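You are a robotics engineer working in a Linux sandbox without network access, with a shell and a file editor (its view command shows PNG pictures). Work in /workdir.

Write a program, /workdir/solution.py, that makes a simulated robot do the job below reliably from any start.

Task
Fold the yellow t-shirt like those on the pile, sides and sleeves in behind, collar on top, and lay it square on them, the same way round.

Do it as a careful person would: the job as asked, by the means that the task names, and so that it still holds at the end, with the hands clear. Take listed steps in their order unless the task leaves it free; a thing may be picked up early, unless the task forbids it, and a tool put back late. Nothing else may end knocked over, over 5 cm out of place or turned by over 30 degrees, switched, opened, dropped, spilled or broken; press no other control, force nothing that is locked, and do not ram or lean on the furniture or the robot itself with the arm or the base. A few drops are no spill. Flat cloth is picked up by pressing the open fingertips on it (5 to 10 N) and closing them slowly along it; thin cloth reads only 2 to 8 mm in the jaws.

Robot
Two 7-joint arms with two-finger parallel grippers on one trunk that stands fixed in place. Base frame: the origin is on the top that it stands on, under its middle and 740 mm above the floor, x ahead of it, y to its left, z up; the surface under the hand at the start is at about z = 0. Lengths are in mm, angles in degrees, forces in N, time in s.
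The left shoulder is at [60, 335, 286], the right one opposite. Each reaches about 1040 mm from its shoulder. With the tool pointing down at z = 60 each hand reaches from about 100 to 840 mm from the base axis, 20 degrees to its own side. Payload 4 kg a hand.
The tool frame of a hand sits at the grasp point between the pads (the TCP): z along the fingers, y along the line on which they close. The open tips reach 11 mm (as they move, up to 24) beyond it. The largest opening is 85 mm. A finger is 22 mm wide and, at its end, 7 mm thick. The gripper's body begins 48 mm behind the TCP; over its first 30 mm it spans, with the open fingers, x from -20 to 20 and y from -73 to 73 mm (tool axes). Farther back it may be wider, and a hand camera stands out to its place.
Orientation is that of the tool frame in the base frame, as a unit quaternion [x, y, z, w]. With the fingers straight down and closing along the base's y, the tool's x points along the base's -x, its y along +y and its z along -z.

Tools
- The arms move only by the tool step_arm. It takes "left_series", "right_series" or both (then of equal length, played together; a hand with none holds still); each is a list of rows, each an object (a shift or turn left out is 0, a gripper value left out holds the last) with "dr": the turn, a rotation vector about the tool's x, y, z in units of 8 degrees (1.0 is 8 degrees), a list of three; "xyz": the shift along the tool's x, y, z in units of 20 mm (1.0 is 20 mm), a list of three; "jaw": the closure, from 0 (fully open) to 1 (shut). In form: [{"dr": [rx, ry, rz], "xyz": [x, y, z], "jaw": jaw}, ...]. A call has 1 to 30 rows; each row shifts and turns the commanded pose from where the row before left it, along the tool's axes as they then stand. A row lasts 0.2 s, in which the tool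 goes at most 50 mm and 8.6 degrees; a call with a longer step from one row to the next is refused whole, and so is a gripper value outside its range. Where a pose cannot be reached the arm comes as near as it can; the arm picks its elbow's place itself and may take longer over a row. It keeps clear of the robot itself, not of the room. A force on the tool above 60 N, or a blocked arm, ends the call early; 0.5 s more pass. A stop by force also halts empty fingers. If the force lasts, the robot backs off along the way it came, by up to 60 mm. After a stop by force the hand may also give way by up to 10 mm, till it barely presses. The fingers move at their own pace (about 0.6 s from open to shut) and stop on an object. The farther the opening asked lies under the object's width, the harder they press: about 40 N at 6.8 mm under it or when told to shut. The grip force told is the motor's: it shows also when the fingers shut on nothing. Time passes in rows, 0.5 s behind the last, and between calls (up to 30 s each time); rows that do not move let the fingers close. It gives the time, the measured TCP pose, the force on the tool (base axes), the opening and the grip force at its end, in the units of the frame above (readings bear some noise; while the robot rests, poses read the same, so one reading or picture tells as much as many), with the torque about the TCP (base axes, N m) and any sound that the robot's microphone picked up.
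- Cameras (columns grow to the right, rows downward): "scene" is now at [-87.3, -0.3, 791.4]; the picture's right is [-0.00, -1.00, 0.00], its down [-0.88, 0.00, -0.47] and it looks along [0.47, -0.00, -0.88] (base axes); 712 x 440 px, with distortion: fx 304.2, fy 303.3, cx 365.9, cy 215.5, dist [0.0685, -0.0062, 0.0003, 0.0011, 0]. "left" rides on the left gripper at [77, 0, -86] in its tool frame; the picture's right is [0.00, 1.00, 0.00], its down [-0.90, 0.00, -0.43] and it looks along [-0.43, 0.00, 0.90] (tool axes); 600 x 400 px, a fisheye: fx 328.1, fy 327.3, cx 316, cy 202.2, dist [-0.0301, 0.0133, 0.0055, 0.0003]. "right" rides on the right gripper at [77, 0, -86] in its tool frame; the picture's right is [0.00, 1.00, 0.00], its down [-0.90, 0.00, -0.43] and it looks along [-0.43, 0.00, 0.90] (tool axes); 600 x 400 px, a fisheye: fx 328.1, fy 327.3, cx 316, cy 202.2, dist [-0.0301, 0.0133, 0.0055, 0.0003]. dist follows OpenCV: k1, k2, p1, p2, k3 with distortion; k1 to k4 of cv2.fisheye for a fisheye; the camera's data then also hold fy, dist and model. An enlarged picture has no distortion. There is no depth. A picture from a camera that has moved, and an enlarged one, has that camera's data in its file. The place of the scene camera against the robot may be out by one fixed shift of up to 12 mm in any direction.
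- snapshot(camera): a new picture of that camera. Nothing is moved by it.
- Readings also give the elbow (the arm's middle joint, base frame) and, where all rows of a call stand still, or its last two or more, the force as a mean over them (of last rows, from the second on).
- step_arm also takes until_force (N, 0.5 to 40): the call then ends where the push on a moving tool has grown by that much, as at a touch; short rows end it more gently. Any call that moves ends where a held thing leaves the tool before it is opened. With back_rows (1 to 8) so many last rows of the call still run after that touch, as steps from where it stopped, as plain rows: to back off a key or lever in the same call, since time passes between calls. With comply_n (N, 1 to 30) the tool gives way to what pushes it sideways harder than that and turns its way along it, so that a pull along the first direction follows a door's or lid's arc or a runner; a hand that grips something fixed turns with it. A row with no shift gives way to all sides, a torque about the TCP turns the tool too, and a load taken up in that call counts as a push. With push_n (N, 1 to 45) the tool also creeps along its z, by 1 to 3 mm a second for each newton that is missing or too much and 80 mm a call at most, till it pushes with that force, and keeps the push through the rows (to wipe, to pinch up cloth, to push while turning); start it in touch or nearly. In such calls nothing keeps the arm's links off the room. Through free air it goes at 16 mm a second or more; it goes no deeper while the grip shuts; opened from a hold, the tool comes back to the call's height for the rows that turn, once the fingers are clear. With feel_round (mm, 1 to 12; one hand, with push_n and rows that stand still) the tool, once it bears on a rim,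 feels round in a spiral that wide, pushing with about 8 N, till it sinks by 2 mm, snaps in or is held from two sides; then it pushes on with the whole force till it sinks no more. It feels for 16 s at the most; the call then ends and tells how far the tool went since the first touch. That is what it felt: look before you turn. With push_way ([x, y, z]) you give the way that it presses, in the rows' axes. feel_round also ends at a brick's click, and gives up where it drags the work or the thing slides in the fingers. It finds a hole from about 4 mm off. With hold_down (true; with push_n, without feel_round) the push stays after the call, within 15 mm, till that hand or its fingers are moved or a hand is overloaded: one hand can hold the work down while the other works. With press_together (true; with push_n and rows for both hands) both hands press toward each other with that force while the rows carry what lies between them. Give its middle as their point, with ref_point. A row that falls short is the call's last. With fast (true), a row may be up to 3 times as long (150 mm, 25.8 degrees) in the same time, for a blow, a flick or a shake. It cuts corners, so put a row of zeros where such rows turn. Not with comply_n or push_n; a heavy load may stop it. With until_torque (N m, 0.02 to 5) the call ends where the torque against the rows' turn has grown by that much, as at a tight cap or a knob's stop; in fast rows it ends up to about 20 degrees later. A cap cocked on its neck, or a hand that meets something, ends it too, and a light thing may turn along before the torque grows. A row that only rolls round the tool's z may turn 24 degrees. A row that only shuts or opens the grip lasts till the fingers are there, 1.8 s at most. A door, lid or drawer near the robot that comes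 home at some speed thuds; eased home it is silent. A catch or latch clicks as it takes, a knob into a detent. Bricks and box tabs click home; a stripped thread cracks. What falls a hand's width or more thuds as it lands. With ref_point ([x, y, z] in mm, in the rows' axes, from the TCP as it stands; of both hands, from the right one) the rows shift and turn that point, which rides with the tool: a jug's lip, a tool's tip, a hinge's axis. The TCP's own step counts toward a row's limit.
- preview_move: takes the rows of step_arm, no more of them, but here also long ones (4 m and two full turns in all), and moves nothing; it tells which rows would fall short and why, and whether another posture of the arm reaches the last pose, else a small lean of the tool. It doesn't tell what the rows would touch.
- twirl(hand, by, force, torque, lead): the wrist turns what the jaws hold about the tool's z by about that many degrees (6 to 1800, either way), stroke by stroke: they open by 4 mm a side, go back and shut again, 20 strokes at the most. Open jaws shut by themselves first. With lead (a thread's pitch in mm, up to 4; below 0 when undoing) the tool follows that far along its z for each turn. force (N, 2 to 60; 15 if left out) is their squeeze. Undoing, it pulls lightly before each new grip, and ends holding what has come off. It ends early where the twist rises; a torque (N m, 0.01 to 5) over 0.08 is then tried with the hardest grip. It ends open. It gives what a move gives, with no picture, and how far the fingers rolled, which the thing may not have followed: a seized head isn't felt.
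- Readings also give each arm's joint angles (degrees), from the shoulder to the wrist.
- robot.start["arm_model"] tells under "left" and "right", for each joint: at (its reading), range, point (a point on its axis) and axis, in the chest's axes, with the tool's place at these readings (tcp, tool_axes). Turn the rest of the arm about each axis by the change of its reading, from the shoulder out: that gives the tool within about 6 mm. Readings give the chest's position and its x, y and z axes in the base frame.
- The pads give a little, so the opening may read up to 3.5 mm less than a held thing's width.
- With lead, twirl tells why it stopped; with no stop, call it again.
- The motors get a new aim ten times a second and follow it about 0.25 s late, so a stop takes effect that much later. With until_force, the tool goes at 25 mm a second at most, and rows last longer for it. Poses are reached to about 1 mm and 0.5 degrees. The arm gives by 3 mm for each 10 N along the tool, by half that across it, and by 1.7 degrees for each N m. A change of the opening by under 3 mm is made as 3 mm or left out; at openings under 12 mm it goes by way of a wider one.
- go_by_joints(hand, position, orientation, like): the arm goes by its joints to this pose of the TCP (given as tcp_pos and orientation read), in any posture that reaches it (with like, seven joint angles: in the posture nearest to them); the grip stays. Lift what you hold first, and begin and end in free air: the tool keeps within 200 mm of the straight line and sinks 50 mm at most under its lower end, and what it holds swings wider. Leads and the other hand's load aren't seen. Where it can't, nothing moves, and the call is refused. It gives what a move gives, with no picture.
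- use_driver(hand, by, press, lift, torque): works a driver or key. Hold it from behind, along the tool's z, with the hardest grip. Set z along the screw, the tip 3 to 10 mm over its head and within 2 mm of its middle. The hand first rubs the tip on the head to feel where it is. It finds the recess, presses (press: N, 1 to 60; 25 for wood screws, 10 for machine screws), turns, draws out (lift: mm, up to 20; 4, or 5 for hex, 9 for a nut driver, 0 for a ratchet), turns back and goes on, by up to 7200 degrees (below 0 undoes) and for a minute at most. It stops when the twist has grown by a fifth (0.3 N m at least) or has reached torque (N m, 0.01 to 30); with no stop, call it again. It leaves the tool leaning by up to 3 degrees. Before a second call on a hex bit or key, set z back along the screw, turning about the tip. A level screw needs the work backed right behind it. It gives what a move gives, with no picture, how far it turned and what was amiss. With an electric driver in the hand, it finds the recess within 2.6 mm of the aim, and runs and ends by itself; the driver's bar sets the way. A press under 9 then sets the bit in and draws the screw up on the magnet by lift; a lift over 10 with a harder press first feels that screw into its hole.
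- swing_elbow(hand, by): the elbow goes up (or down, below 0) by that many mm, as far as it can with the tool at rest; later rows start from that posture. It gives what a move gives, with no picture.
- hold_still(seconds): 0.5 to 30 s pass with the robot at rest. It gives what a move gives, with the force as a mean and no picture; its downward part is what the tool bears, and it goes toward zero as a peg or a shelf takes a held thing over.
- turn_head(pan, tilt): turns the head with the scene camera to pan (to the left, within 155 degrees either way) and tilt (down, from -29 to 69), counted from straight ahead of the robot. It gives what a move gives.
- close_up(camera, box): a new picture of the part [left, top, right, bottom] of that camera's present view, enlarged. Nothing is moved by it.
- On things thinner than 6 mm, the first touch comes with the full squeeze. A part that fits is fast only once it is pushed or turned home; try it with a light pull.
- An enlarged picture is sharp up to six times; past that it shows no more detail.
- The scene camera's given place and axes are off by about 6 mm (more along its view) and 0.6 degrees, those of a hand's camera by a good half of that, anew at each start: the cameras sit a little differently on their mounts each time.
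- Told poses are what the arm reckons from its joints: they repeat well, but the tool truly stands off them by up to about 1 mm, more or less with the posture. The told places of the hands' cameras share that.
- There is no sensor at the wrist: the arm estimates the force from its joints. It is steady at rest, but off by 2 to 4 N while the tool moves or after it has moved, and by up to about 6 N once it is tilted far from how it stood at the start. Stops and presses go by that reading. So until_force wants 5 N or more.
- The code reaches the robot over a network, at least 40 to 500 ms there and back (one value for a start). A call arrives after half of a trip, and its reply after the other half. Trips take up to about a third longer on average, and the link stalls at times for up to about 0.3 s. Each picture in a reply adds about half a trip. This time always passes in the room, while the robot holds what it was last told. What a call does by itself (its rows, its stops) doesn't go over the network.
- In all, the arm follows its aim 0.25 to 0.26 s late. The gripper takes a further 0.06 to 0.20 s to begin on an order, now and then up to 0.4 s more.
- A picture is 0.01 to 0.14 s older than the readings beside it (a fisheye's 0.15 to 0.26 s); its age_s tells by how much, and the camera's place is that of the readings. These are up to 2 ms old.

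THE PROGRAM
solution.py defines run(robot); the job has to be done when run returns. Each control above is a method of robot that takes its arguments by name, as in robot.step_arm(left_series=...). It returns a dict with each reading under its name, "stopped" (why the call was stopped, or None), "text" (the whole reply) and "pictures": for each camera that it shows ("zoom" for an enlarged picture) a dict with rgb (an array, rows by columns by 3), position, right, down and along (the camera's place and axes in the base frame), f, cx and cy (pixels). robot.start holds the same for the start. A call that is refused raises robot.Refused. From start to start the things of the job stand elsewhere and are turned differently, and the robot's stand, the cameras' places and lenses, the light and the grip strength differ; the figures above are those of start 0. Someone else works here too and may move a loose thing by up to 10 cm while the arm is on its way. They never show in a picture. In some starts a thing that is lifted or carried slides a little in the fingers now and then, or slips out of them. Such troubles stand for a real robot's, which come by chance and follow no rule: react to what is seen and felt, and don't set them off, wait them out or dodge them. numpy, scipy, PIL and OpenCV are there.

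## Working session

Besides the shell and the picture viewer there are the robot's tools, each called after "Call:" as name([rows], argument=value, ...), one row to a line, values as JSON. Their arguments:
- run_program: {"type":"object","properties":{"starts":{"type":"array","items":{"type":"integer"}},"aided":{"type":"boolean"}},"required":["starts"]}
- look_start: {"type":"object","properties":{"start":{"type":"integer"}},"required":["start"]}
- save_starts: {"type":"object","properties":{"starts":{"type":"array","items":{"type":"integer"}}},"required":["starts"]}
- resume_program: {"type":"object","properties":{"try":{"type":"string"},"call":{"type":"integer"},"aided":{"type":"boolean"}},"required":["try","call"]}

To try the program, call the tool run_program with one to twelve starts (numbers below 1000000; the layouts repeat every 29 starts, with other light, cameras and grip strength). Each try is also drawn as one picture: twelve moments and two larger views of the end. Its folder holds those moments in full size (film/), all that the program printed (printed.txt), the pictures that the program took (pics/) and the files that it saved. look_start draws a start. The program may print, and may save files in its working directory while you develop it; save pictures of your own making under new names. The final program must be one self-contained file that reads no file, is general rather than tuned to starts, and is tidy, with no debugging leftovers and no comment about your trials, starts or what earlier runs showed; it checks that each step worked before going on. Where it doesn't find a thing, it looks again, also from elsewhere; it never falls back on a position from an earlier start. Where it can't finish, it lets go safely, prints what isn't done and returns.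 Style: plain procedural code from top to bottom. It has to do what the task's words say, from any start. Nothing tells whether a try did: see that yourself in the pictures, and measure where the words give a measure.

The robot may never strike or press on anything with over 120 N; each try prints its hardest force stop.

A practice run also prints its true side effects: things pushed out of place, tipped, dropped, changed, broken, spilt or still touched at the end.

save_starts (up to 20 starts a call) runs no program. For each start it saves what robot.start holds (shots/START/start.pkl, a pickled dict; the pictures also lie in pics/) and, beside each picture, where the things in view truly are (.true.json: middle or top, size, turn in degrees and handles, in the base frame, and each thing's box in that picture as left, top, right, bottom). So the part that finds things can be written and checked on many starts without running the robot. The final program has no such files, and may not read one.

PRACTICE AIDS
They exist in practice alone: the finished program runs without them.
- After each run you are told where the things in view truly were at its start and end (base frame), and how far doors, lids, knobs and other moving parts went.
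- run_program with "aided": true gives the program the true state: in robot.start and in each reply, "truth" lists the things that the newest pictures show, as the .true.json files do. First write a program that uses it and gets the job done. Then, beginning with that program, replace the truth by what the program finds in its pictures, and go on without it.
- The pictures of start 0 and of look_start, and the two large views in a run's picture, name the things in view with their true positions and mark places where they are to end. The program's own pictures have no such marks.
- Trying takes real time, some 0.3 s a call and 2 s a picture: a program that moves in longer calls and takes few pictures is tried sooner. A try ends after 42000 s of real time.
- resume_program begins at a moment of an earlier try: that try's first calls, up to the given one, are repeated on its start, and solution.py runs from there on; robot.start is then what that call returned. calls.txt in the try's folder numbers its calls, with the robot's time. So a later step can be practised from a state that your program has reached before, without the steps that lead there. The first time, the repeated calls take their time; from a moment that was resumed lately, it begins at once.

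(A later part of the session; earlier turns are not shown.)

```bash
cd /workdir; cat sight.py; cat starts.py; cat mk.sh; cat lg.sh; cat seq.py
```

```text
# ---------------------------------------------------------------- reading the pictures

X1, Y1 = 700, 650  # The far left corner of the views from above.
PILE_TOP = 40.0
# The flat shirt's body and the left armhole's seam on its back, as (to the left, along from the hem); its whole length.
BODY = np.array([[157, 0], [160, 246], [144, 389], [69, 423], [-69, 423], [-144, 389], [-160, 246], [-157, 0]])
SEAM = np.array([[148, 272], [135, 297], [126, 325], [124, 345], [127, 367], [134, 390]])
LENGTH = 438


def project(p, P):
    """Pixels at which the picture p shows the points P."""
    d = np.asarray(P, float) - p['position']
    z = np.maximum(d @ p['along'], 1e-3)
    x, y, k = d @ p['right'] / z, d @ p['down'] / z, p.get('dist')
    if p.get('model') == 'fisheye':
        r = np.maximum(np.hypot(x, y), 1e-9)
        t = np.arctan(r)
        s = t * (1 + k[0] * t ** 2 + k[1] * t ** 4 + k[2] * t ** 6 + k[3] * t ** 8) / r
        x, y = x * s, y * s
    elif k is not None:
        r2 = np.minimum(x * x + y * y, 4)
        s = 1 + k[0] * r2 + k[1] * r2 ** 2 + k[4] * r2 ** 3
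        x, y = x * s + 2 * k[2] * x * y + k[3] * (r2 + 2 * x * x), y * s + k[2] * (r2 + 2 * y * y) + 2 * k[3] * x * y
    return np.stack([p['cx'] + p['f'] * x, p['cy'] + p.get('fy', p['f']) * y], -1)


def colours(p, X, Y, Z):
    uv = project(p, np.stack(np.broadcast_arrays(X, Y, Z), -1)).astype(np.float32)
    return cv2.remap(p['rgb'], uv[..., 0], uv[..., 1], cv2.INTER_LINEAR)


def top_view(p, z=4.0):
    """The level z as seen from straight above, a pixel to the millimetre."""
    return colours(p, X1 - np.arange(750.)[:, None], Y1 - np.arange(1300.), z)


def chroma(rgb, blur=1.5):
    """Red and blue against green, which shadows leave as they are."""
    c = np.log(cv2.GaussianBlur(rgb, (0, 0), blur) + np.float32(8))
    return c[..., ::2] - c[..., 1:2]


def is_yellow(rgb):
    """A warm or cool light shifts red and blue against each other, so it is their sum that tells yellow from wood."""
    red, blue = chroma(rgb, 1.0).transpose(2, 0, 1)
    return (red + blue < -0.34) & (red - blue > 0.3) & (rgb.max(2) > 35)


def largest(mask, narrowest=5):
    mask = cv2.morphologyEx(mask.astype(np.uint8), cv2.MORPH_OPEN, np.ones((narrowest, narrowest), np.uint8))
    n, labels, stats, _ = cv2.connectedComponentsWithStats(mask)
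    return (labels == 1 + np.argmax(stats[1:, 4])).astype(np.uint8) if n > 1 else mask


def contours(mask):
    return cv2.findContours(mask, cv2.RETR_EXTERNAL, cv2.CHAIN_APPROX_NONE)[0]


def filled(mask):
    return cv2.drawContours(np.zeros_like(mask), contours(mask), -1, 1, -1)


def points(mask):
    return [X1, Y1] - np.argwhere(mask).astype(float)


def farthest(pts, way):
    s = pts @ unit(way)
    return pts[s > s.max() - 2].mean(0)


def frame(pts, axis, span):
    """Measures a shape that lies roughly along axis, by the first span mm of its sides."""
    for _ in range(3):
        u, v = pts @ left_of(axis), pts @ axis
        rows = v.min() + np.linspace(min(28, 0.2 * np.ptp(v)), min(span, 0.93 * np.ptp(v)), 24)
        sides = np.array([np.percentile(u[abs(v - r) < 3], [0.5, 99.5]) for r in rows])
        middle = sides.mean(1)
        slope = np.median((middle[12:] - middle[:12]) / (rows[12:] - rows[:12]))
        centre, width = np.median(middle), np.median(np.diff(sides))
        near = np.median([v[abs(u - centre - c * width) < 3].min() for c in np.linspace(-.35, .35, 9)])
        origin = near * axis + centre * left_of(axis)
        axis = unit(axis + slope * left_of(axis))
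    return {'origin': origin, 'axis': axis, 'width': width, 'length': np.percentile(v, 99.9) - near}


def local(f, pts):
    """(to the left, along) in a measured shape's own axes."""
    return (pts - f['origin']) @ np.array([left_of(f['axis']), f['axis']]).T


def world(f, uv):
    return f['origin'] + np.asarray(uv, float) @ np.array([left_of(f['axis']), f['axis']])


def border(uv, axis, at, half=10):
    """Where a shape begins and ends along one of its own axes, in a band at this place on the other."""
    band = uv[abs(uv[:, 1 - axis] - at) <= half, axis]
    if len(band) < 100:
        raise Trouble('the shirt has not the shape that it should have')
    return np.percentile(band, [0.7, 99.3])


def table_edge(p):
    """x of the table's far edge."""
    view = top_view(p, 0)[:X1 - 330, Y1 - 250:Y1 + 180]
    rows = np.nanmedian(np.where(is_yellow(view)[..., None], np.nan, chroma(view)), axis=1)
    return X1 - 4 - np.nanargmax(norm(rows[8:] - rows[:-8]))


def pile_colour(view):
    """Where the view shows the colour of the largest patch on the table that is neither wood, grey nor yellow."""
    c = chroma(view)
    free = (filled(largest(is_yellow(view))) == 0) & ~is_yellow(view) & (view.max(2) > 45)
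    free[:int(X1 - S['edge'] - 10)] = free[X1 - 120:] = False
    middle = np.s_[:, Y1 - 330:Y1 + 200]
    if not S['pile sizes'] and free[middle].sum() > 20000:
        wood = np.median(c[middle][free[middle]], 0)
        patch = largest(free & (norm(c - wood) > 0.3) & (norm(c) > 0.3), 25)
        if patch.sum() > 15000:
            S['colours'] = wood, np.median(c[patch > 0], 0)
    wood, top = S.get('colours', np.zeros((2, 2)))
    return free & (norm(c - top) < 0.5 * norm(top - wood))


def pile_points(p):
    return points(filled(largest(pile_colour(top_view(p, PILE_TOP - 4)), 7)))


def find_pile(pts):
    """The pile's top shirt, measured from its blunt folded end toward its collar."""
    if len(pts) < 15000:
        return None
    _, sides, angle = cv2.minAreaRect(pts.astype(np.float32))
    axis = heading(angle + 90 * np.argmax(sides))
    s = pts @ axis
    ends = np.sum(s < s.min() + 14), np.sum(s > s.max() - 14)
    pile = frame(pts, axis if ends[0] > ends[1] else -axis, 175)
    whole = len(pts) > 0.85 * pile['width'] * pile['length'] and max(ends) > 1.2 * min(ends)
    return pile if whole else None


def in_place(pile, pts):
    """Whether these points, a part of the pile, still reach one of its sides and one of its ends, and no further."""
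    if len(pts) < 15000:
        return False
    uv = local(pile, pts) - [0, pile['length'] / 2]
    return np.all(abs(2 * np.percentile(abs(uv), 99.8, axis=0) - [pile['width'], pile['length']]) < 18)


def over_pile(pts):
    u, v = local(S['pile'], pts).T
    return (abs(u) < S['pile']['width'] / 2 + 8) & (v > -8) & (v < S['pile']['length'] + 15)


def see_shirt(p, z):
    view = top_view(p, z)
    mask = filled(largest(is_yellow(view)))
    return {'view': view, 'mask': mask, 'points': points(mask)}


def face_up(shirt):
    """Whether the blue of the print on the shirt's front shows."""
    c = chroma(shirt['view'])
    hull = cv2.fillConvexPoly(np.zeros_like(shirt['mask']), cv2.convexHull(cv2.findNonZero(shirt['mask'])), 1)
    return np.sum(points(hull & (c[..., 1] > c[..., 0] + 0.2))[:, 0] < S['edge'] - 5) > 500


def straight_edges(mask):
    """The long straight runs of the outline, each with the shape on its left."""
    outline = [X1, Y1] - max(contours(mask), key=len)[:, 0, ::-1].astype(float)
    n, runs = len(outline), []
    free = np.ones(n, bool)
    while len(runs) < 5:
        found = []
        for i in range(0, n, 8):
            for j in ((i + 70) % n, (i + 130) % n):
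                if free[i] and free[j]:
                    on = np.roll((abs((outline - outline[i]) @ left_of(unit(outline[j] - outline[i]))) < 6) & free, -i)
                    found.append((i + np.arange(-np.argmin(on[::-1]), max(1, np.argmin(on)))) % n)
        run = max(found, key=lambda r: norm(outline[r[0]] - outline[r[-1]]), default=[0])
        if norm(outline[run[0]] - outline[run[-1]]) < 150:
            break
        free[run] = False
        runs.append(outline[run])
    return runs


def stitching(view, run):
    """How much darker, in per cent, a seam is that runs just inside this edge."""
    inside = cv2.blur(run, (1, 21))[:, None] + np.arange(7, 32)[:, None] * left_of(unit(run[-1] - run[0]))
    at = ([X1, Y1] - inside).astype(np.float32)
    across = cv2.remap(view[..., :2].sum(2, dtype=np.float32), at[..., 1], at[..., 0], cv2.INTER_LINEAR) + 1
    parts = np.array([part.mean(0) / part.mean() for part in np.array_split(across, len(run) // 35)])
    return 100 * max(0, np.median((np.minimum(parts[:, :-10], parts[:, 10:]) - parts[:, 5:-5]).max(1)))


def find_hem(shirt, expected):
    """The hem's two ends, with the cloth on the left of the way from the first to the second, and whether it is rolled
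    under, as it is where the edge that is expected to be the hem shows no stitching."""
    runs, pts = straight_edges(shirt['mask']), shirt['points']
    scores = [stitching(shirt['view'], r) + 5 * (expected is not None and norm(r.mean(0) - expected) < 90) for r in runs]
    log('  edges', [(r[0].tolist(), r[-1].tolist(), round(float(s), 1)) for r, s in zip(runs, scores)])  #D
    if max(scores, default=0) < 5:
        return None, False
    run = runs[np.argmax(scores)]
    way = unit(run[-1] - run[0])
    ends = [farthest(pts[norm(pts - end) < 75], sign * way - left_of(way)) for end, sign in ((run[0], -1), (run[-1], 1))]
    return ends, stitching(shirt['view'], run) < 5


def armholes(f):
    """How far the armholes' seams lie to the left of their place, how far each lies beyond it, and whether both show."""
    v, u = np.mgrid[230:440, -200:201]
    rgb = colours(S['picture'], *world(f, np.stack([u, v], -1)).transpose(2, 0, 1), 4)
    grey = np.log(cv2.GaussianBlur(rgb[..., :2].sum(2, dtype=np.float32), (0, 0), 2) + 1)
    dark = np.minimum(cv2.morphologyEx(grey, cv2.MORPH_BLACKHAT, np.ones((1, 19), np.uint8)), 0.15)
    dark *= cv2.erode(is_yellow(rgb).astype(np.uint8), np.ones((5, 5), np.uint8))
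    arc = cv2.polylines(np.zeros((120, 36), np.float32), [SEAM - [118, 271]], False, 1, 7)
    arc = (arc - arc.mean()) / arc.sum()
    scores = np.array([cv2.matchTemplate(dark[:, ::side][:, 290:382], arc, cv2.TM_CCORR)[:, ::side] for side in (1, -1)])
    column = np.argmax(scores.max(1).sum(0))
    log('  seams', column - 28, scores[..., column].argmax(1) - 41, (100 * scores[..., column].max(1)))  #D
    if scores[..., column].max(1).min() < 0.01:
        return 0, np.zeros(2), False
    return column - 28, scores[..., column].argmax(1) - 41, True


def fussy():
    """Small flaws are put right as long as there are holds enough left to begin anew."""
    return S['holds left'] > 8


def lies_flat(shirt, hem):
    """The shirt's own axes and size if it lies spread out, face down, with its hem toward the robot.
    If fussy, both armholes must also lie their full way from the hem, so that it is neither rolled under nor askew."""
    if hem is None or face_up(shirt) or abs(wrap(bearing(hem[1] - hem[0]) + 90)) > 25:
        return None
    f = frame(shirt['points'], left_of(unit(hem[1] - hem[0])), 200)
    body = cv2.fillPoly(np.zeros_like(shirt['mask']), [([Y1, X1] - world(f, BODY)[:, ::-1]).astype(np.int32)], 1)
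    body[:int(X1 - S['edge'] + 5)] = 0
    uv = local(f, shirt['points'])
    sleeves = uv[(abs(uv[:, 0]) > f['width'] / 2 + 18) & (uv[:, 1] > 190)]
    log('  flat?', f, round((body & shirt['mask']).sum() / max(body.sum(), 1), 3), 'sleeves', uv[:, 0].max().round(), uv[:, 0].min().round(), sleeves[:, 1].min() if len(sleeves) else None)  #D
    whole = (body & shirt['mask']).sum() > 0.88 * body.sum() and 0.88 < f['width'] / (2 * BODY[0, 0]) < 1.08
    if not whole or len(np.unique(sleeves[:, 0] > 0)) < 2 or world(f, [0, 330])[0] > S['edge']:
        return None
    aside, along, seen = armholes(f)
    if fussy() and (not seen or along.mean() < -12 or np.ptp(along) > 22):
        return None
    return {**f, 'collar aside': 1.3 * aside, 'length': LENGTH + 1.3 * min(0, along.mean() + 8)}


def register(p, spot, z, spread=40.0, reach=42):
    """By how much a hand's camera sees the cloth round this spot shifted against the last look, and how well the two agree."""
    def patch(picture, half):
        g = half - np.arange(2. * half)
        return colours(picture, spot[0] + g[:, None], spot[1] + g, z)

    half = int(2.25 * spread)
    near, g = patch(p, half), np.arange(-half, half)
    weight = np.exp(-(g[:, None] ** 2 + g ** 2) / (2 * spread ** 2))
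    weight *= cv2.erode((cv2.GaussianBlur(near, (0, 0), 1.5).max(2) > 60).astype(np.uint8), np.ones((7, 7), np.uint8))
    seen = (2.0 * is_yellow(near) - 1) * weight / max(weight.sum(), 1)
    wide = 2.0 * is_yellow(patch(S['picture'], half + reach)) - 1
    score = cv2.matchTemplate(wide.astype(np.float32), seen.astype(np.float32), cv2.TM_CCORR)
    g = np.arange(-reach, reach + 1)
    i, j = np.unravel_index(np.argmax(score - 2e-5 * (g[:, None] ** 2 + g ** 2)), score.shape)
    return np.array([g[i], g[j]], float), score[i, j]


def has_moved(p):
    """Whether this scene picture shows cloth where there was none at the last look."""
    before, now = top_view(S['picture']), top_view({**p, 'position': S['picture']['position']})
    was = cv2.dilate(is_yellow(before).astype(np.uint8), np.ones((17, 17), np.uint8))
    return largest(is_yellow(now) & (was == 0) & (before.max(2) > 0)).sum() > 600
STARTS = [[448.6, 101.5, 299.2, 369.7, -274.0, 363.6], [384.0, 254.0, 348.0, 373.7, -44.3, 354.6], [454.7, 64.9, 365.4, 472.3, -269.2, 288.9]]  #D
V = {}  #D
def variant(robot):  #D
    p = np.array(list(robot.start['left_tcp_pos']) + list(robot.start['right_tcp_pos']))  #D
    V['spoil'] = 'pile' if norm(np.array(STARTS) - p).min() < 2 else None  #D
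    log(V)  #D
def spoil(at):  #D
    if V['spoil'] == at:  #D
        V['spoil'] = None  #D
        raise Trouble('spoiled at ' + at)  #D
# mk.sh: development build;  mk.sh final: without the lines marked #D
cat motion.py sight.py steps.py starts.py > solution.py
if [ "$1" = final ]; then grep -v '#D$' solution.py > s.tmp && mv s.tmp solution.py; fi
# lg.sh run 'regex' starts...
r=$1; p=$2; shift; shift
for s in "$@"; do echo "== s$s"; grep -E "$p" runs/${r}_start$s/log.txt | sed -E "s/np.float64//g; s/array//g; s/([0-9]\.[0-9][0-9]?)[0-9]+/\1/g; s/ +/ /g; s/[()']//g; s/\. / /g; s/\.\]/]/g; s/\.,/,/g" | cut -c1-${W:-200}; done
"""seq.py run start [from to] : all looks of a try from above"""
import sys
from tools import *
ims=[]
for s in sys.argv[2].split(','):
    zs=sorted(glob.glob(f'runs/{sys.argv[1]}_start{s}/pics/*_zoom.png'))
    if len(sys.argv)>3: zs=zs[int(sys.argv[3]):int(sys.argv[4])]
    for z in zs:
        im=top(load(z),z=4,x0=50,x1=620,y0=-400,y1=340,s=.43,grid=False)
        for x in range(100,601,100):
            for y in range(-300,301,100): cv2.drawMarker(im,(int((340-y)*.43),int((620-x)*.43)),(255,255,255),0,6 if y else 10)
        cv2.putText(im,f's{s} '+z[-12:-9],(4,14),0,.5,(255,255,255),1); ims.append(im)
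cv2.imwrite('v/a.jpg',tile(ims,6),[1,88])
```

```bash
cd /workdir; W=260 sh lg.sh 022 'chosen|measure|bend|fit|final|TROUBLE|OFF|pile|edge \{' 1015; cat runs/022_start1015/printed.txt; ls runs/022_start1015/pics | tr '\n' ' '; python seq.py 022 1015
```

```text
== s1015
 pile {origin: [ 444.2, -383.9], axis: [-1, -0], width: 181.89, length: 215.95}
 pile {origin: [ 444.3, -384.2], axis: [-1, -0], width: 183.59, length: 216.23}
chosen ends {left: [235.8, 69.2, 25 , -42.4, 0 , -0 ], right: [ 334.4, -148.4, 25 , 103.1, -0 , 0 ]} {left: -90.0, right: 90.0}
 pile {origin: [ 444.2, -383.9], axis: [-1, -0], width: 183.10, length: 216.24}
chosen side_left {left: [ 454.5, 157.6, 25 , -116.7, -0 , -0 ], right: [165.7, 140.1, 25 , -50.5, -3.2, 3.9]} {left: -90.0, right: 90.0}
 pile {origin: [ 454.4, -379.9], axis: [-1, -0], width: 183.32, length: 216.32}
chosen hem {left: [486.2, 188.7, 25 , -84.2, 0 , -0 ], right: [215.8, 161.5, 25 , -84.2, 0 , -0 ]} {left: 1.42e-14, right: 1.42e-14}
 pile {origin: [ 453.4, -380.1], axis: [-1, -0], width: 183.53, length: 216.49}
measure {origin: [163.9, 14.2], axis: [ 1, -0], width: 303.32, length: 412.14} wanted 304 bulge 0 [[-142.0, 144.0], [-148.0, 149.0], [-152.0, 152.0], [-153.0, 155.0], [-165.0, 181.0], [-190.0, 197.0]]
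edge {left: [190.7, 357.1], right: [136.9, 43.1]} {left: [529.5, 188 , 25 , -2.7, 0 , -0 ], right: [213.3, 149 , 25 , -2.7, 0 , -0 ]} 1
measure {origin: [157.9, -13.3], axis: [ 1, -0], width: 248.30, length: 415.42} wanted 239 bulge 5 [[-118.0, 116.0], [-120.0, 121.0], [-125.0, 124.0], [-126.0, 127.0], [-137.0, 127.0], [-160.0, 127.0]]
edge {left: [-108.9, 53.5], right: [-158 , 370.6]} {left: [ 206.7, -124.4, 25 , -2.5, -0 , 0 ], right: [ 521.4, -187 , 25 , -2.5, -0 , 0 ]} 1
measure {origin: [155.9, 31.6], axis: [ 1 , -0.1], width: 173.94, length: 418.49} wanted 176 bulge 6 [[-81.0, 71.0], [-80.0, 78.0], [-81.0, 82.0], [-88.0, 87.0], [-88.0, 90.0], [-92.0, 90.0]]
edge {right: -59.97, 21.91, left: 52.10, 12.91} {left: [171.6, 83 , 25 , 86.8, 0 , 0 ], right: [174.4, -29.5, 25 , -93.2, 0.3, 5 ]} 70
bend 231.75 {left: 15.70, right: 7.69}
 pile {origin: [ 450.4, -379.6], axis: [-1, -0], width: 183.11, length: 216.50}
measure {origin: [380 , 8.7], axis: [1, 0], width: 181.73, length: 199.00} wanted 186 bulge 2 [[-92.0, 91.0], [-90.0, 90.0], [-91.0, 91.0], [-62.0, 56.0], None, None]
edge {right: -64.79, 14.90, left: 63.22, 14.11} {left: [394 , 72 , 25 , -89.9, -0 , 0 ], right: [395 , -56 , 25 , -89.9, -0 , 20 ]} 64
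 pile {origin: [ 452 , -382.1], axis: [-1, -0], width: 184.18, length: 216.88}
fit -0.16 False
final -0.18 False [26.2 21.1 -5.5 41.9] True
TROUBLE the shirt does not lie neatly on the pile
 pile None
chosen ends {left: [ 237.3, -288.1, 25 , -50.6, 0 , -0 ], right: [ 456.3, -481.4, 25 , 140.5, -0 , 0 ]} {left: -90.0, right: 90.0}
 OFF 18 1 None t: 235.6 | left_tcp_pos: [245.7, -280.2, 61.4] | left_orientation: [0.90, -0.42, 0.00, 0.00] | left_wrist_force: [-0.6, 0.2, 0.9] | left_wrist_torque: [-0.1, -0.1, 0.0] | left_finger_gap: 50.4 | left_gripper_force: 0.0 | left_joint angles: [68.5
 OFF 11 1 stopped in row 2 right hand: the force on the tool passed its limit at 67 N the readings are from after the stop; the commanded pose is now the measured one t: 236.7 | left_tcp_pos: [243.9, -281.7, 62.6] | left_orientation: [0.90, -0.42, 0.00, -0.00]
TROUBLE stopped in row 2 right hand: the force on the tool passed its limit at 67 N the readings are from after the stop; the commanded pose is now the measured one
 pile None
chosen ends {left: [ 266.8, -288.6, 25 , -52 , 3.1, -3.9], right: [ 229 , -442.6, 25 , 19 , -18.9, -6.5]} {left: -90.0, right: 70.0}
 pile {origin: [ 452.5, -386.8], axis: [-1 , 0.1], width: 180.36, length: 217.53}
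chosen side_left {left: [547.9, -73.4, 25 , -39.4, -0 , 0 ], right: [164.4, -84.8, 25 , 65.3, 0 , 0 ]} {left: 90.0, right: 90.0}
 pile {origin: [ 453.1, -386.4], axis: [-1 , 0.1], width: 180.69, length: 217.89}
chosen ends {left: [ 384.6, 119.8, 25 , -135.6, -0 , -0 ], right: [ 186.8, -245.4, 25 , 52.1, -15.4, -19.7]} {left: -90.0, right: 90.0}
 pile {origin: [ 452.2, -386.2], axis: [-1 , 0.1], width: 180.67, length: 216.43}
chosen hem {left: [ 374.4, 29.5, 25 , -131.2, -0 , -0 ], right: [189.5, 191.3, 25 , 43.8, 3.6, 3.5]} {left: 2.84e-14, right: 175.00}
 pile {origin: [ 452.4, -386.3], axis: [-1 , 0.1], width: 180.42, length: 217.07}
chosen side_left {left: [172.9, 139 , 25 , -47.2, -6.8, 7.3], right: [517.7, 185.8, 25 , 62.9, 2.3, 4.5]} {left: -90.0, right: -90.00}
 pile {origin: [ 452.9, -385.7], axis: [-1 , 0.1], width: 180.35, length: 217.55}
chosen hem {left: [503.9, 144.9, 25 , -91.4, -0 , -0 ], right: [229.1, 151.7, 25 , -91.4, -0 , -0 ]} {left: -1.42e-14, right: -1.42e-14}
 pile {origin: [ 452.4, -385.6], axis: [-1 , 0.1], width: 180.24, length: 217.20}
measure {origin: [163 , 5.2], axis: [1, 0], width: 309.51, length: 417.53} wanted 310 bulge 0 [[-156.0, 154.0], [-157.0, 157.0], [-155.0, 154.0], [-154.0, 153.0], [-175.0, 155.0], [-212.0, 180.0]]
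edge {left: [174.8, 361.1], right: [145.3, 45.5]} {left: [522.1, 184 , 25 , 0.6, 0 , 0 ], right: [206.9, 151 , 25 , 0.6, 0 , 0 ]} 0
measure {origin: [161.9, -29.1], axis: [1, 0], width: 247.39, length: 421.71} wanted 241 bulge 1 [[-121.0, 122.0], [-123.0, 123.0], [-124.0, 124.0], [-128.0, 122.0], [-153.0, 117.0], [-189.0, 114.0]]
edge {left: [-112.9, 45.9], right: [-181.2, 345.1]} {left: [ 213.3, -139.6, 25 , 2.8, -0 , -0 ], right: [ 515.5, -193 , 25 , 2.8, -0 , -0 ]} 1
measure {origin: [158.9, 21.1], axis: [ 1, -0], width: 177.75, length: 417.30} wanted 175 bulge 5 [[-92.0, 75.0], [-89.0, 79.0], [-81.0, 86.0], [-89.0, 91.0], [-91.0, 92.0], [-94.0, 94.0]]
edge {right: -70.93, 21.07, left: 55.20, 11.88} {left: [172.8, 75.9, 25 , 87.9, 0 , 0 ], right: [177.3, -50.5, 25 , -92.1, 0.2, 5 ]} 70
bend 231.49 {left: 8.31, right: 13.48}
 pile {origin: [ 451 , -385.1], axis: [-1 , 0.1], width: 180.78, length: 216.71}
measure {origin: [385.9, 1.4], axis: [1, 0], width: 185.85, length: 198.89} wanted 184 bulge 1 [[-94.0, 93.0], [-93.0, 93.0], [-93.0, 93.0], [-47.0, 66.0], None, None]
edge {right: -66.41, 11.30, left: 66.57, 16.86} {left: [400.7, 68.4, 25 , -88.2, 0.3, -10 ], right: [399.3, -64.7, 25 , -88.2, -0.3, 10 ]} 58
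 pile {origin: [ 451.2, -387.3], axis: [-1 , 0.1], width: 181.03, length: 217.62}
fit -2.37 False
final -1.92 False [ 6 11.4 3.7 24.9] True
Trouble in confirming that it lies neatly there: the shirt does not lie neatly on the pile
Trouble in spreading the shirt out: stopped in row 2 (right hand): the force on the tool passed its limit at 67 N (the readings are from after the stop); the commanded pose is now the measured one
Done: the yellow shirt lies folded on the pile, collar up.
000_left.json 000_left.png 000_right.json 000_right.png 000_scene.json 000_scene.png 006_scene.json 006_scene.png 007_scene.json 007_scene.png 008_scene.json 008_scene.png 009_zoom.json 009_zoom.png 011_scene.json 011_scene.png 012_left.json 012_left.png 013_right.json 013_right.png 018_scene.json 018_scene.png 025_scene.json 025_scene.png 026_scene.json 026_scene.png 027_zoom.json 027_zoom.png 030_scene.json 030_scene.png 031_left.json 031_left.png 032_right.json 032_right.png 043_scene.json 043_scene.png 044_scene.json 044_scene.png 045_zoom.json 045_zoom.png 049_scene.json 049_scene.png 050_left.json 050_left.png 051_right.json 051_right.png 062_scene.json 062_scene.png 063_scene.json 063_scene.png 064_zoom.json 064_zoom.png 065_scene.json 065_scene.png 066_zoom.json 066_zoom.png 068_scene.json 068_scene.png 069_left.json 069_left.png 070_right.json 070_right.png 079_scene.json 079_scene.png 080_zoom.json 080_zoom.png 082_scene.json 082_scene.png 083_left.json 083_left.png 084_right.json 084_right.png 093_scene.json 093_scene.png 094_zoom.json 094_zoom.png 096_scene.json 096_scene.png 097_left.json 097_left.png 098_right.json 098_right.png 102_scene.json 102_scene.png 103_zoom.json 103_zoom.png 109_scene.json 109_scene.png 110_scene.json 110_scene.png 111_zoom.json 111_zoom.png 113_scene.json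 113_scene.png 114_left.json 114_left.png 115_right.json 115_right.png 119_scene.json 119_scene.png 122_scene.json 122_scene.png 123_zoom.json 123_zoom.png 127_scene.json 127_scene.png 128_zoom.json 128_zoom.png 130_right.json 130_right.png 132_scene.json 132_scene.png 136_scene.json 136_scene.png 137_scene.json 137_scene.png 138_zoom.json 138_zoom.png 140_scene.json 140_scene.png 141_left.json 141_left.png 142_right.json 142_right.png 145_scene.json 145_scene.png 150_scene.json 150_scene.png 151_scene.json 151_scene.png 152_zoom.json 152_zoom.png 154_scene.json 154_scene.png 155_left.json 155_left.png 156_right.json 156_right.png 160_scene.json 160_scene.png 166_scene.json 166_scene.png 167_scene.json 167_scene.png 168_zoom.json 168_zoom.png 170_scene.json 170_scene.png 171_left.json 171_left.png 172_right.json 172_right.png 181_scene.json 181_scene.png 182_scene.json 182_scene.png 183_zoom.json 183_zoom.png 185_scene.json 185_scene.png 186_left.json 186_left.png 187_right.json 187_right.png 196_scene.json 196_scene.png 197_scene.json 197_scene.png 198_zoom.json 198_zoom.png 201_scene.json 201_scene.png 202_left.json 202_left.png 203_right.json 203_right.png 212_scene.json 212_scene.png 213_scene.json 213_scene.png 214_zoom.json 214_zoom.png 216_scene.json 216_scene.png 217_left.json 217_left.png 218_right.json 218_right.png 227_scene.json 227_scene.png 228_scene.json 228_scene.png 229_zoom.json 229_zoom.png 232_scene.json 232_scene.png 233_left.json 233_left.png 234_right.json 234_right.png 243_scene.json 243_scene.png 244_scene.json 244_scene.png 245_zoom.json 245_zoom.png 246_scene.json 246_scene.png 247_zoom.json 247_zoom.png 249_scene.json 249_scene.png 250_left.json 250_left.png 251_right.json 251_right.png 258_scene.json 258_scene.png 259_zoom.json 259_zoom.png 261_scene.json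 261_scene.png 262_left.json 262_left.png 263_right.json 263_right.png 270_scene.json 270_scene.png 271_zoom.json 271_zoom.png 273_scene.json 273_scene.png 274_left.json 274_left.png 275_right.json 275_right.png 279_scene.json 279_scene.png 280_zoom.json 280_zoom.png 285_scene.json 285_scene.png 286_scene.json 286_scene.png 287_zoom.json 287_zoom.png 289_scene.json 289_scene.png 290_left.json 290_left.png 291_right.json 291_right.png 295_scene.json 295_scene.png 298_scene.json 298_scene.png 299_zoom.json 299_zoom.png 303_scene.json 303_scene.png 304_zoom.json 304_zoom.png 306_right.json 306_right.png 
```

View /workdir/v/a.jpg

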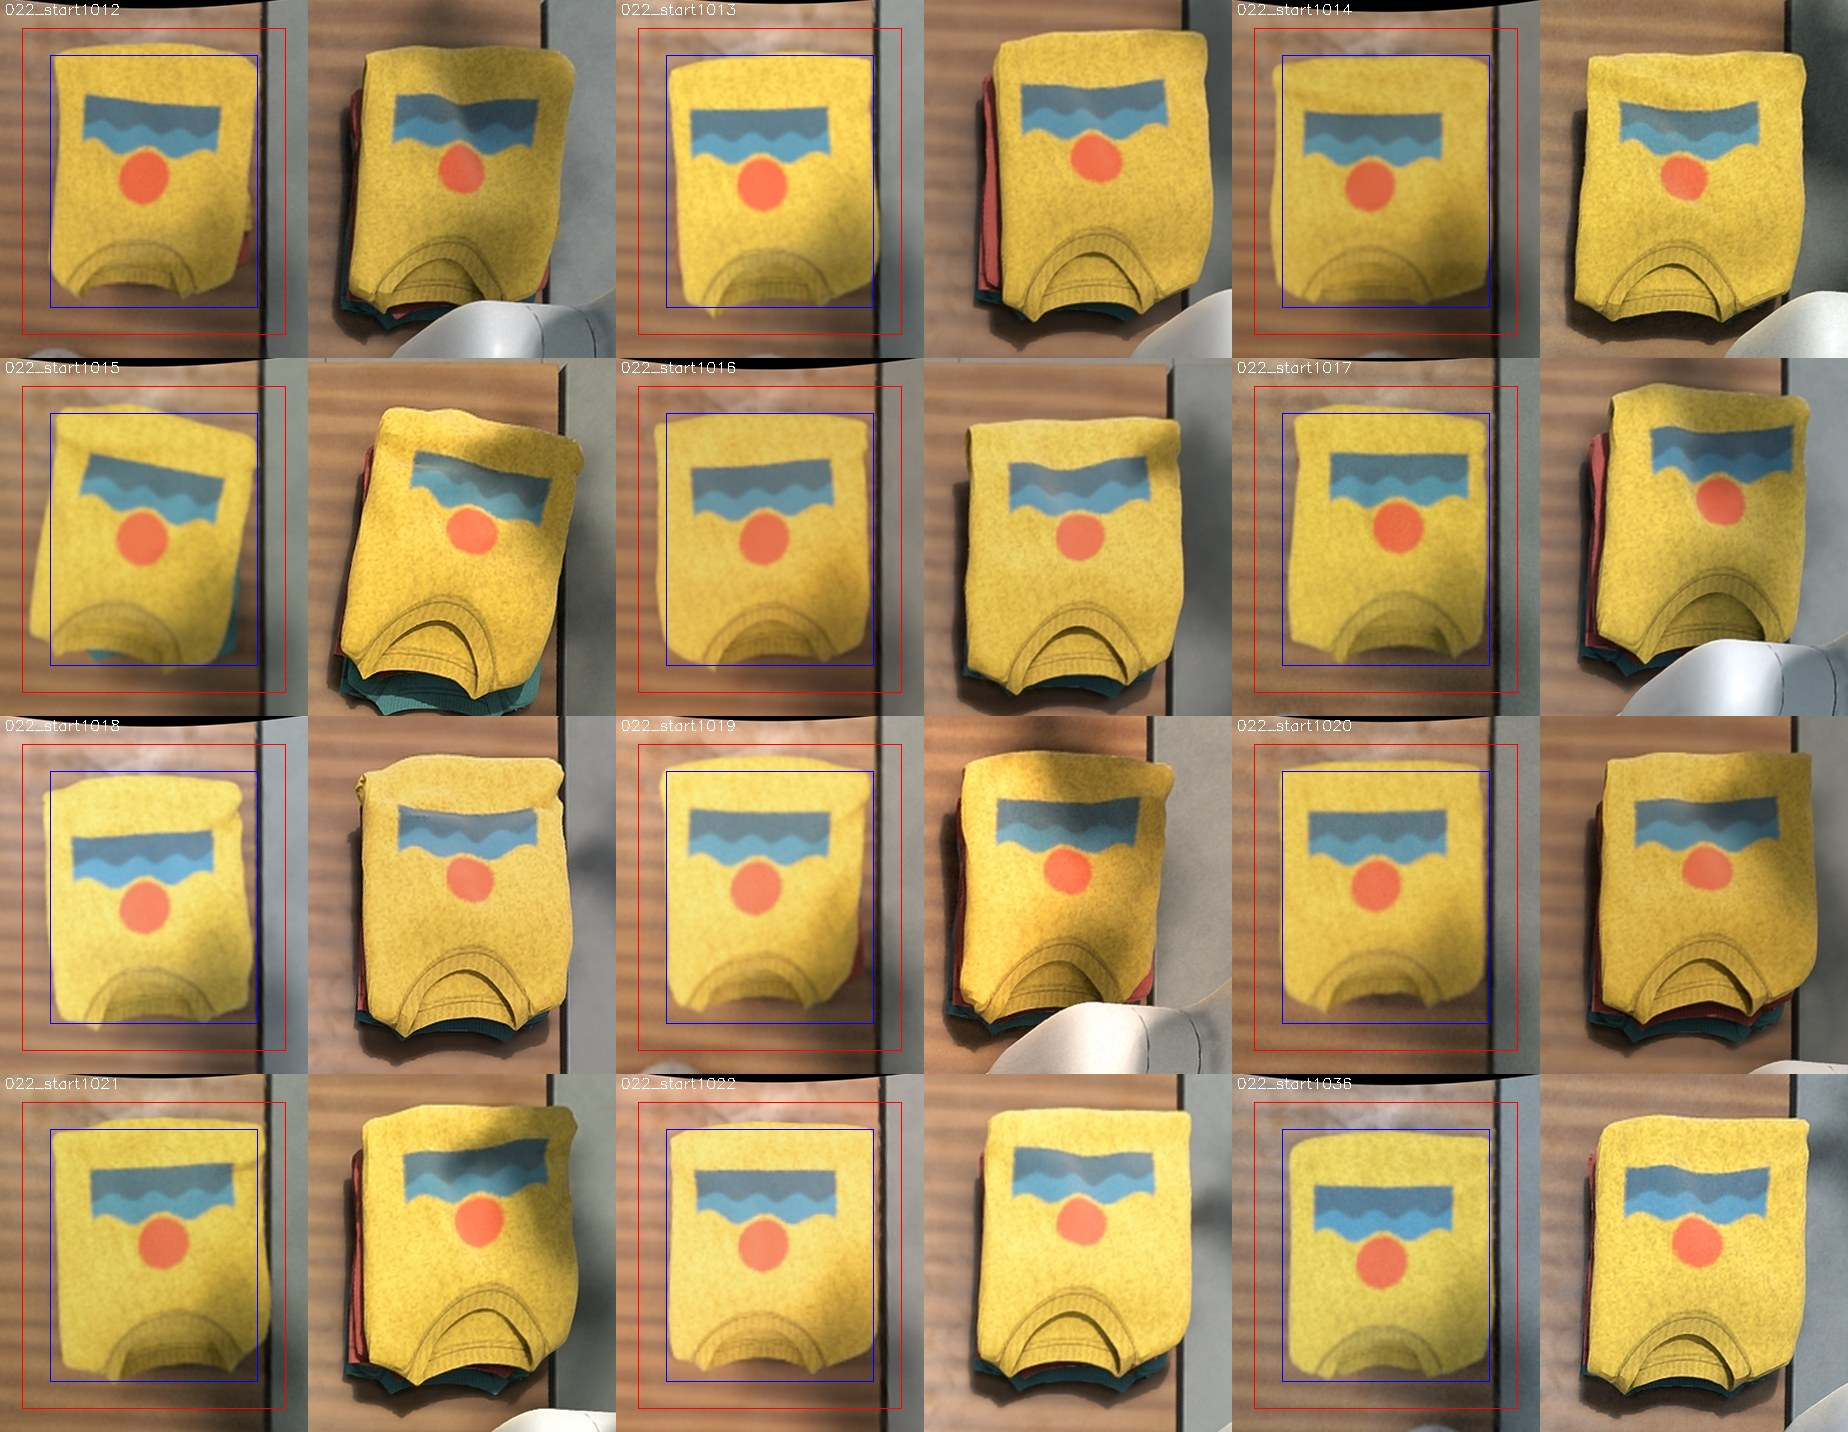

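```bash
cd /workdir; python - <<'E'
import cv2, numpy as np
d='runs/022_start1015/pics/'
ims=[cv2.imread(d+n) for n in ('111_zoom.png','119_scene.png','122_scene.png','123_zoom.png','128_zoom.png','130_right.png','141_left.png','142_right.png','145_scene.png')]
ims=[cv2.resize(i,(int(i.shape[1]*420/i.shape[0]),420)) for i in ims]
W=660
ims=[cv2.copyMakeBorder(i[:, :W],0,0,0,max(0,W-i.shape[1]),0) for i in ims]
cv2.imwrite('v/a.jpg',np.vstack([np.hstack(ims[i:i+3]) for i in (0,3,6)]),[1,90])
E
grep -n -A12 "TROUBLE the shirt does not lie" runs/022_start1015/log.txt | cut -c1-300 | head -60; ls runs/022_start1015 runs/022_start1015/film
```

```text
168:TROUBLE the shirt does not lie neatly on the pile
169-[end] t=223.0 real=3637 stop=
170-     left [470, 270, 260, 0, 0, 0] F [0.5, -0.2, -0.4] gap 34.3 elb [182, 308, 688] J [12, 17, 6, 95, -2, 68, -6]
171-     right [470, -400, 260, 0, 0, 0] F [0.0, 0.1, -1.3] gap 85.0 elb [185, -344, 688] J [-4, 17, 8, 95, -3, 68, 13]
172-[clear] t=227.7 real=3650 stop=
173-     left [470, 270, 260, 0, 0, 0] F [-1.0, -0.3, 0.2] gap 50.4 elb [182, 305, 688] J [14, 17, 8, 95, -3, 68, -6]
174-     right [470, -400, 260, 0, 0, 0] F [-0.4, 0.5, -0.3] gap 50.4 elb [184, -344, 688] J [-4, 17, 8, 95, -3, 68, 13]
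175-  pile None
176-  edges [([482.0, -334.0], [242.0, -293.0], 0.3), ([269.0, -524.0], [493.0, -519.0], 0.7), ([494.0, -518.0], [483.0, -336.0], 0.3)]
177-  option ends [ 243. -291.] [ 496. -517.] 437 False False
178-  option ends [ 496. -517.] [ 243. -291.] 1033 False False
179-  option ends [ 243. -291.] [ 249. -515.] 738 False False
180-  option ends [ 249. -515.] [ 243. -291.] 2185 False False
runs/022_start1015:
calls.txt
film
film.png
log.txt
pics
printed.txt
solution.py

runs/022_start1015/film:
00_0s.png
01_77s.png
02_144s.png
03_233s.png
04_278s.png
05_346s.png
06_385s.png
07_449s.png
08_454s.png
09_502s.png
10_531s.png
11_558s.png
```

View /workdir/v/a.jpg

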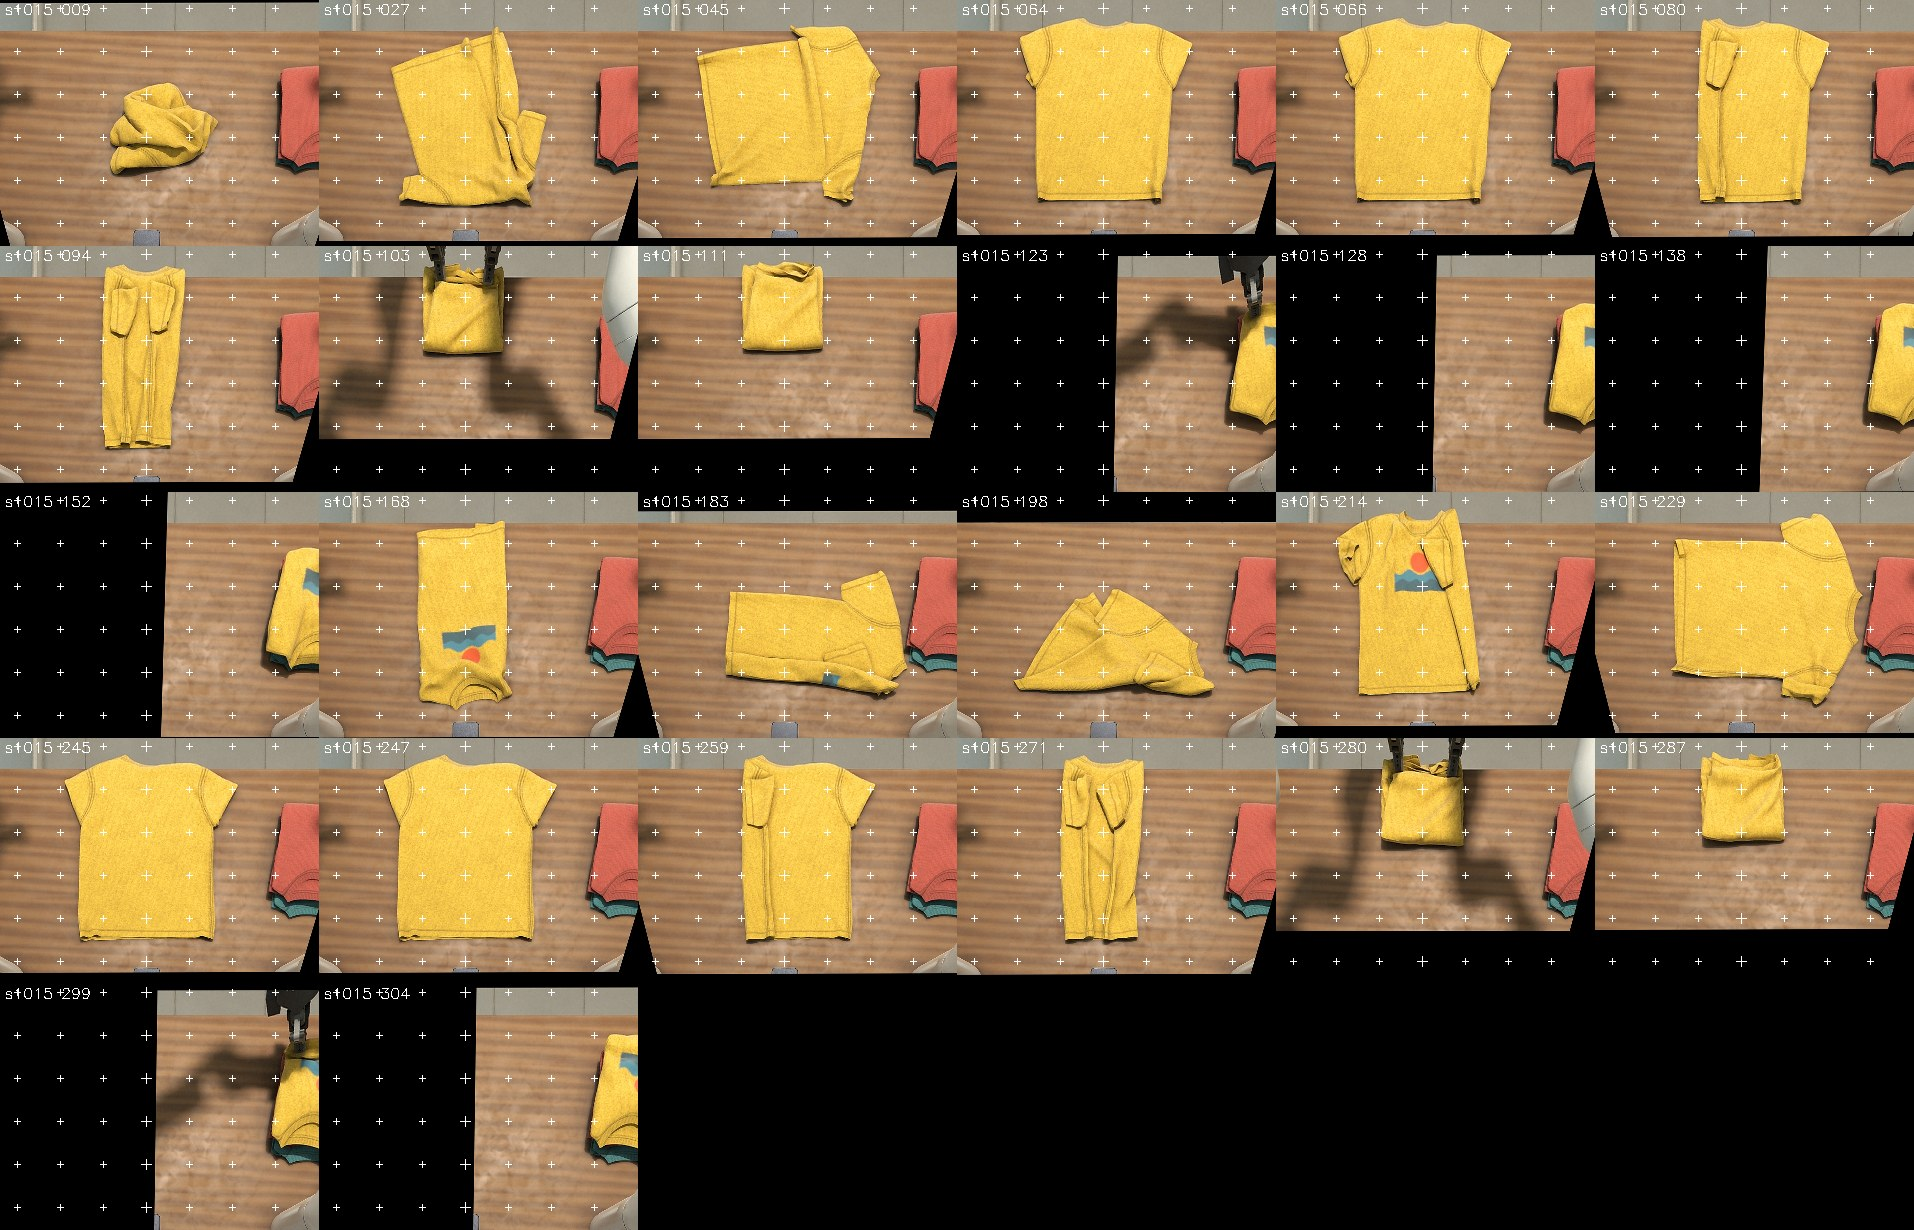

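```bash
cd /workdir; cat fin.py; cat tools.py | head -80; cat t21.py | head -40; cat fake2.py
```

```text
"""fin.py run: final views against the pile's true outline"""
import sys,re,ast
from tools import *
import solution as m
run=sys.argv[1]; ims=[]
ds=sorted(glob.glob(f'runs/{run}_start*'),key=lambda d:int(d.split('start')[1]))
if len(sys.argv)>2: ds=[f'runs/{run}_start{n}' for n in sys.argv[2].split(',')]
for d in ds:
    n=int(d.split('start')[1])
    m.S.clear(); m.S['pile sizes']=[]; p0=load(sorted(glob.glob(d+'/pics/*_scene.png'))[1]); m.S['edge']=m.table_edge(p0); o=m.find_pile(m.pile_points(p0))['origin']-[110,0]
    c=np.array([345,-381])+50*np.round((o-[345,-381])/50)
    p=load(sorted(glob.glob(d+'/pics/*_right.png'))[-1]); s=1.1
    im=top(p,z=58,x0=c[0]-160,x1=c[0]+165,y0=c[1]-140,y1=c[1]+140,s=s,grid=False)
    for g,col in ((0,(255,0,0)),(25,(0,0,255))):
        cv2.rectangle(im,(int((140-94.5-g)*s),int((165-114.5-g)*s)),(int((140+94.5+g)*s),int((165+114.5+g)*s)),col,1)
    cv2.putText(im,d[5:],(4,14),0,.5,(255,255,255),1)
    z=top(load(sorted(glob.glob(d+'/pics/*_zoom.png'))[-1]),z=58,x0=c[0]-160,x1=c[0]+165,y0=c[1]-140,y1=c[1]+140,s=s,grid=False)
    ims.append(np.hstack([im,z]))
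cv2.imwrite('v/a.jpg',tile(ims,3),[1,88])
import numpy as np, cv2, json, pickle, glob, os
def project(p, P):
    d = np.asarray(P, float) - p['position']
    x, y, z = d @ np.asarray(p['right']), d @ np.asarray(p['down']), d @ np.asarray(p['along'])
    z = np.maximum(z, 1e-3)
    x, y = x / z, y / z
    k = p.get('dist')
    if p.get('model') == 'fisheye':
        r = np.maximum(np.hypot(x, y), 1e-9); t = np.arctan(r)
        s = t * (1 + k[0]*t**2 + k[1]*t**4 + k[2]*t**6 + k[3]*t**8) / r
        x, y = x*s, y*s
    elif k is not None:
        r2 = np.minimum(x*x + y*y, 4); s = 1 + k[0]*r2 + k[1]*r2**2 + k[4]*r2**3
        x, y = x*s + 2*k[2]*x*y + k[3]*(r2+2*x*x), y*s + k[2]*(r2+2*y*y) + 2*k[3]*x*y
    return np.stack([p['cx'] + p['f']*x, p['cy'] + p.get('fy', p['f'])*y], -1)
def load(path):
    p = json.load(open(path.replace('.png', '.json')))
    p = {k: (np.array(v) if isinstance(v, list) else v) for k, v in p.items()}
    p['rgb'] = cv2.imread(path)[:, :, ::-1].copy()
    return p
def top(p, z=0, x0=-100, x1=700, y0=-700, y1=700, s=1.0, grid=True):
    X, Y = np.meshgrid(np.arange(x1, x0, -1/s), np.arange(y1, y0, -1/s), indexing='ij')
    uv = project(p, np.stack([X, Y, X*0+z], -1)).astype(np.float32)
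    im = cv2.remap(p['rgb'], uv[..., 0], uv[..., 1], cv2.INTER_CUBIC)[:, :, ::-1].copy()
    if grid:
        for x in range(int(np.ceil(x0/100))*100, int(x1), 100):
            cv2.putText(im, str(x), (2, int((x1-x)*s)), 0, .4, (255,255,255), 1)
            for y in range(int(np.ceil(y0/100))*100, int(y1), 100):
                cv2.drawMarker(im, (int((y1-y)*s), int((x1-x)*s)), (255,255,255), 0, 6)
        for y in range(int(np.ceil(y0/100))*100, int(y1), 100):
            cv2.putText(im, str(y), (int((y1-y)*s)-12, 12), 0, .4, (255,255,255), 1)
    return im
def tile(ims, n, size=None):
    if size: ims=[cv2.resize(i,size,interpolation=cv2.INTER_AREA) for i in ims]
    h=max(i.shape[0] for i in ims); w=max(i.shape[1] for i in ims)
    ims=[cv2.copyMakeBorder(i,0,h-i.shape[0],0,w-i.shape[1],0) for i in ims]
    while len(ims)%n: ims.append(ims[0]*0)
    return np.vstack([np.hstack(ims[k:k+n]) for k in range(0,len(ims),n)])
import resource,time,numpy as np, solution as m
m.S.update(left=np.array([470,270,260,0,0,0.]),right=np.array([470,-400,260,0,0,0.]))
t=time.time(); r=m.plan_pinch({'left':(np.array([60,120.]),30,0),'right':(np.array([260,-30.]),120,0)},40)
print(r,time.time()-t,resource.getrusage(0).ru_maxrss/1024,'MB')
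"""Kinematic dry run of the whole pipeline with real pictures."""
import sys, glob, os, numpy as np, cv2, json, pickle
from fake import Fake
from tools import load
import solution as m
n=int(sys.argv[1]); d=f'runs/011_start{n}/pics/'
if os.path.exists('log.txt'): os.remove('log.txt')
zs=sorted(glob.glob(d+'*zoom.png')); zs=zs+zs[-1:]*3; scene=load(sorted(glob.glob(d+'*scene.png'))[1])
class F2(Fake):
    def snapshot(s,camera): return {'pictures':{camera:scene}}
    def close_up(s,camera,box):
        k=s.k; s.k+=1
        return {'pictures':{'zoom':load(zs[k%len(zs)])}}
m.register=lambda *a:(np.zeros(2),.9)
m.raise_elbow=lambda h:None; m.has_moved=lambda p:False
m.sag=lambda:10
if len(sys.argv)>2:
    v=m.variant
    m.variant=lambda r:(v(r),m.V.update(spoil=sys.argv[2]))
r=F2(n); m.run(r)
for l in open('log.txt'):
    if not l.startswith(('  pile','  option')) and 'edges' not in l and 'register' not in l: print(l.split(' F [')[0].rstrip()[:220].replace('np.float64','').replace('array',''))
os.remove('log.txt')
```

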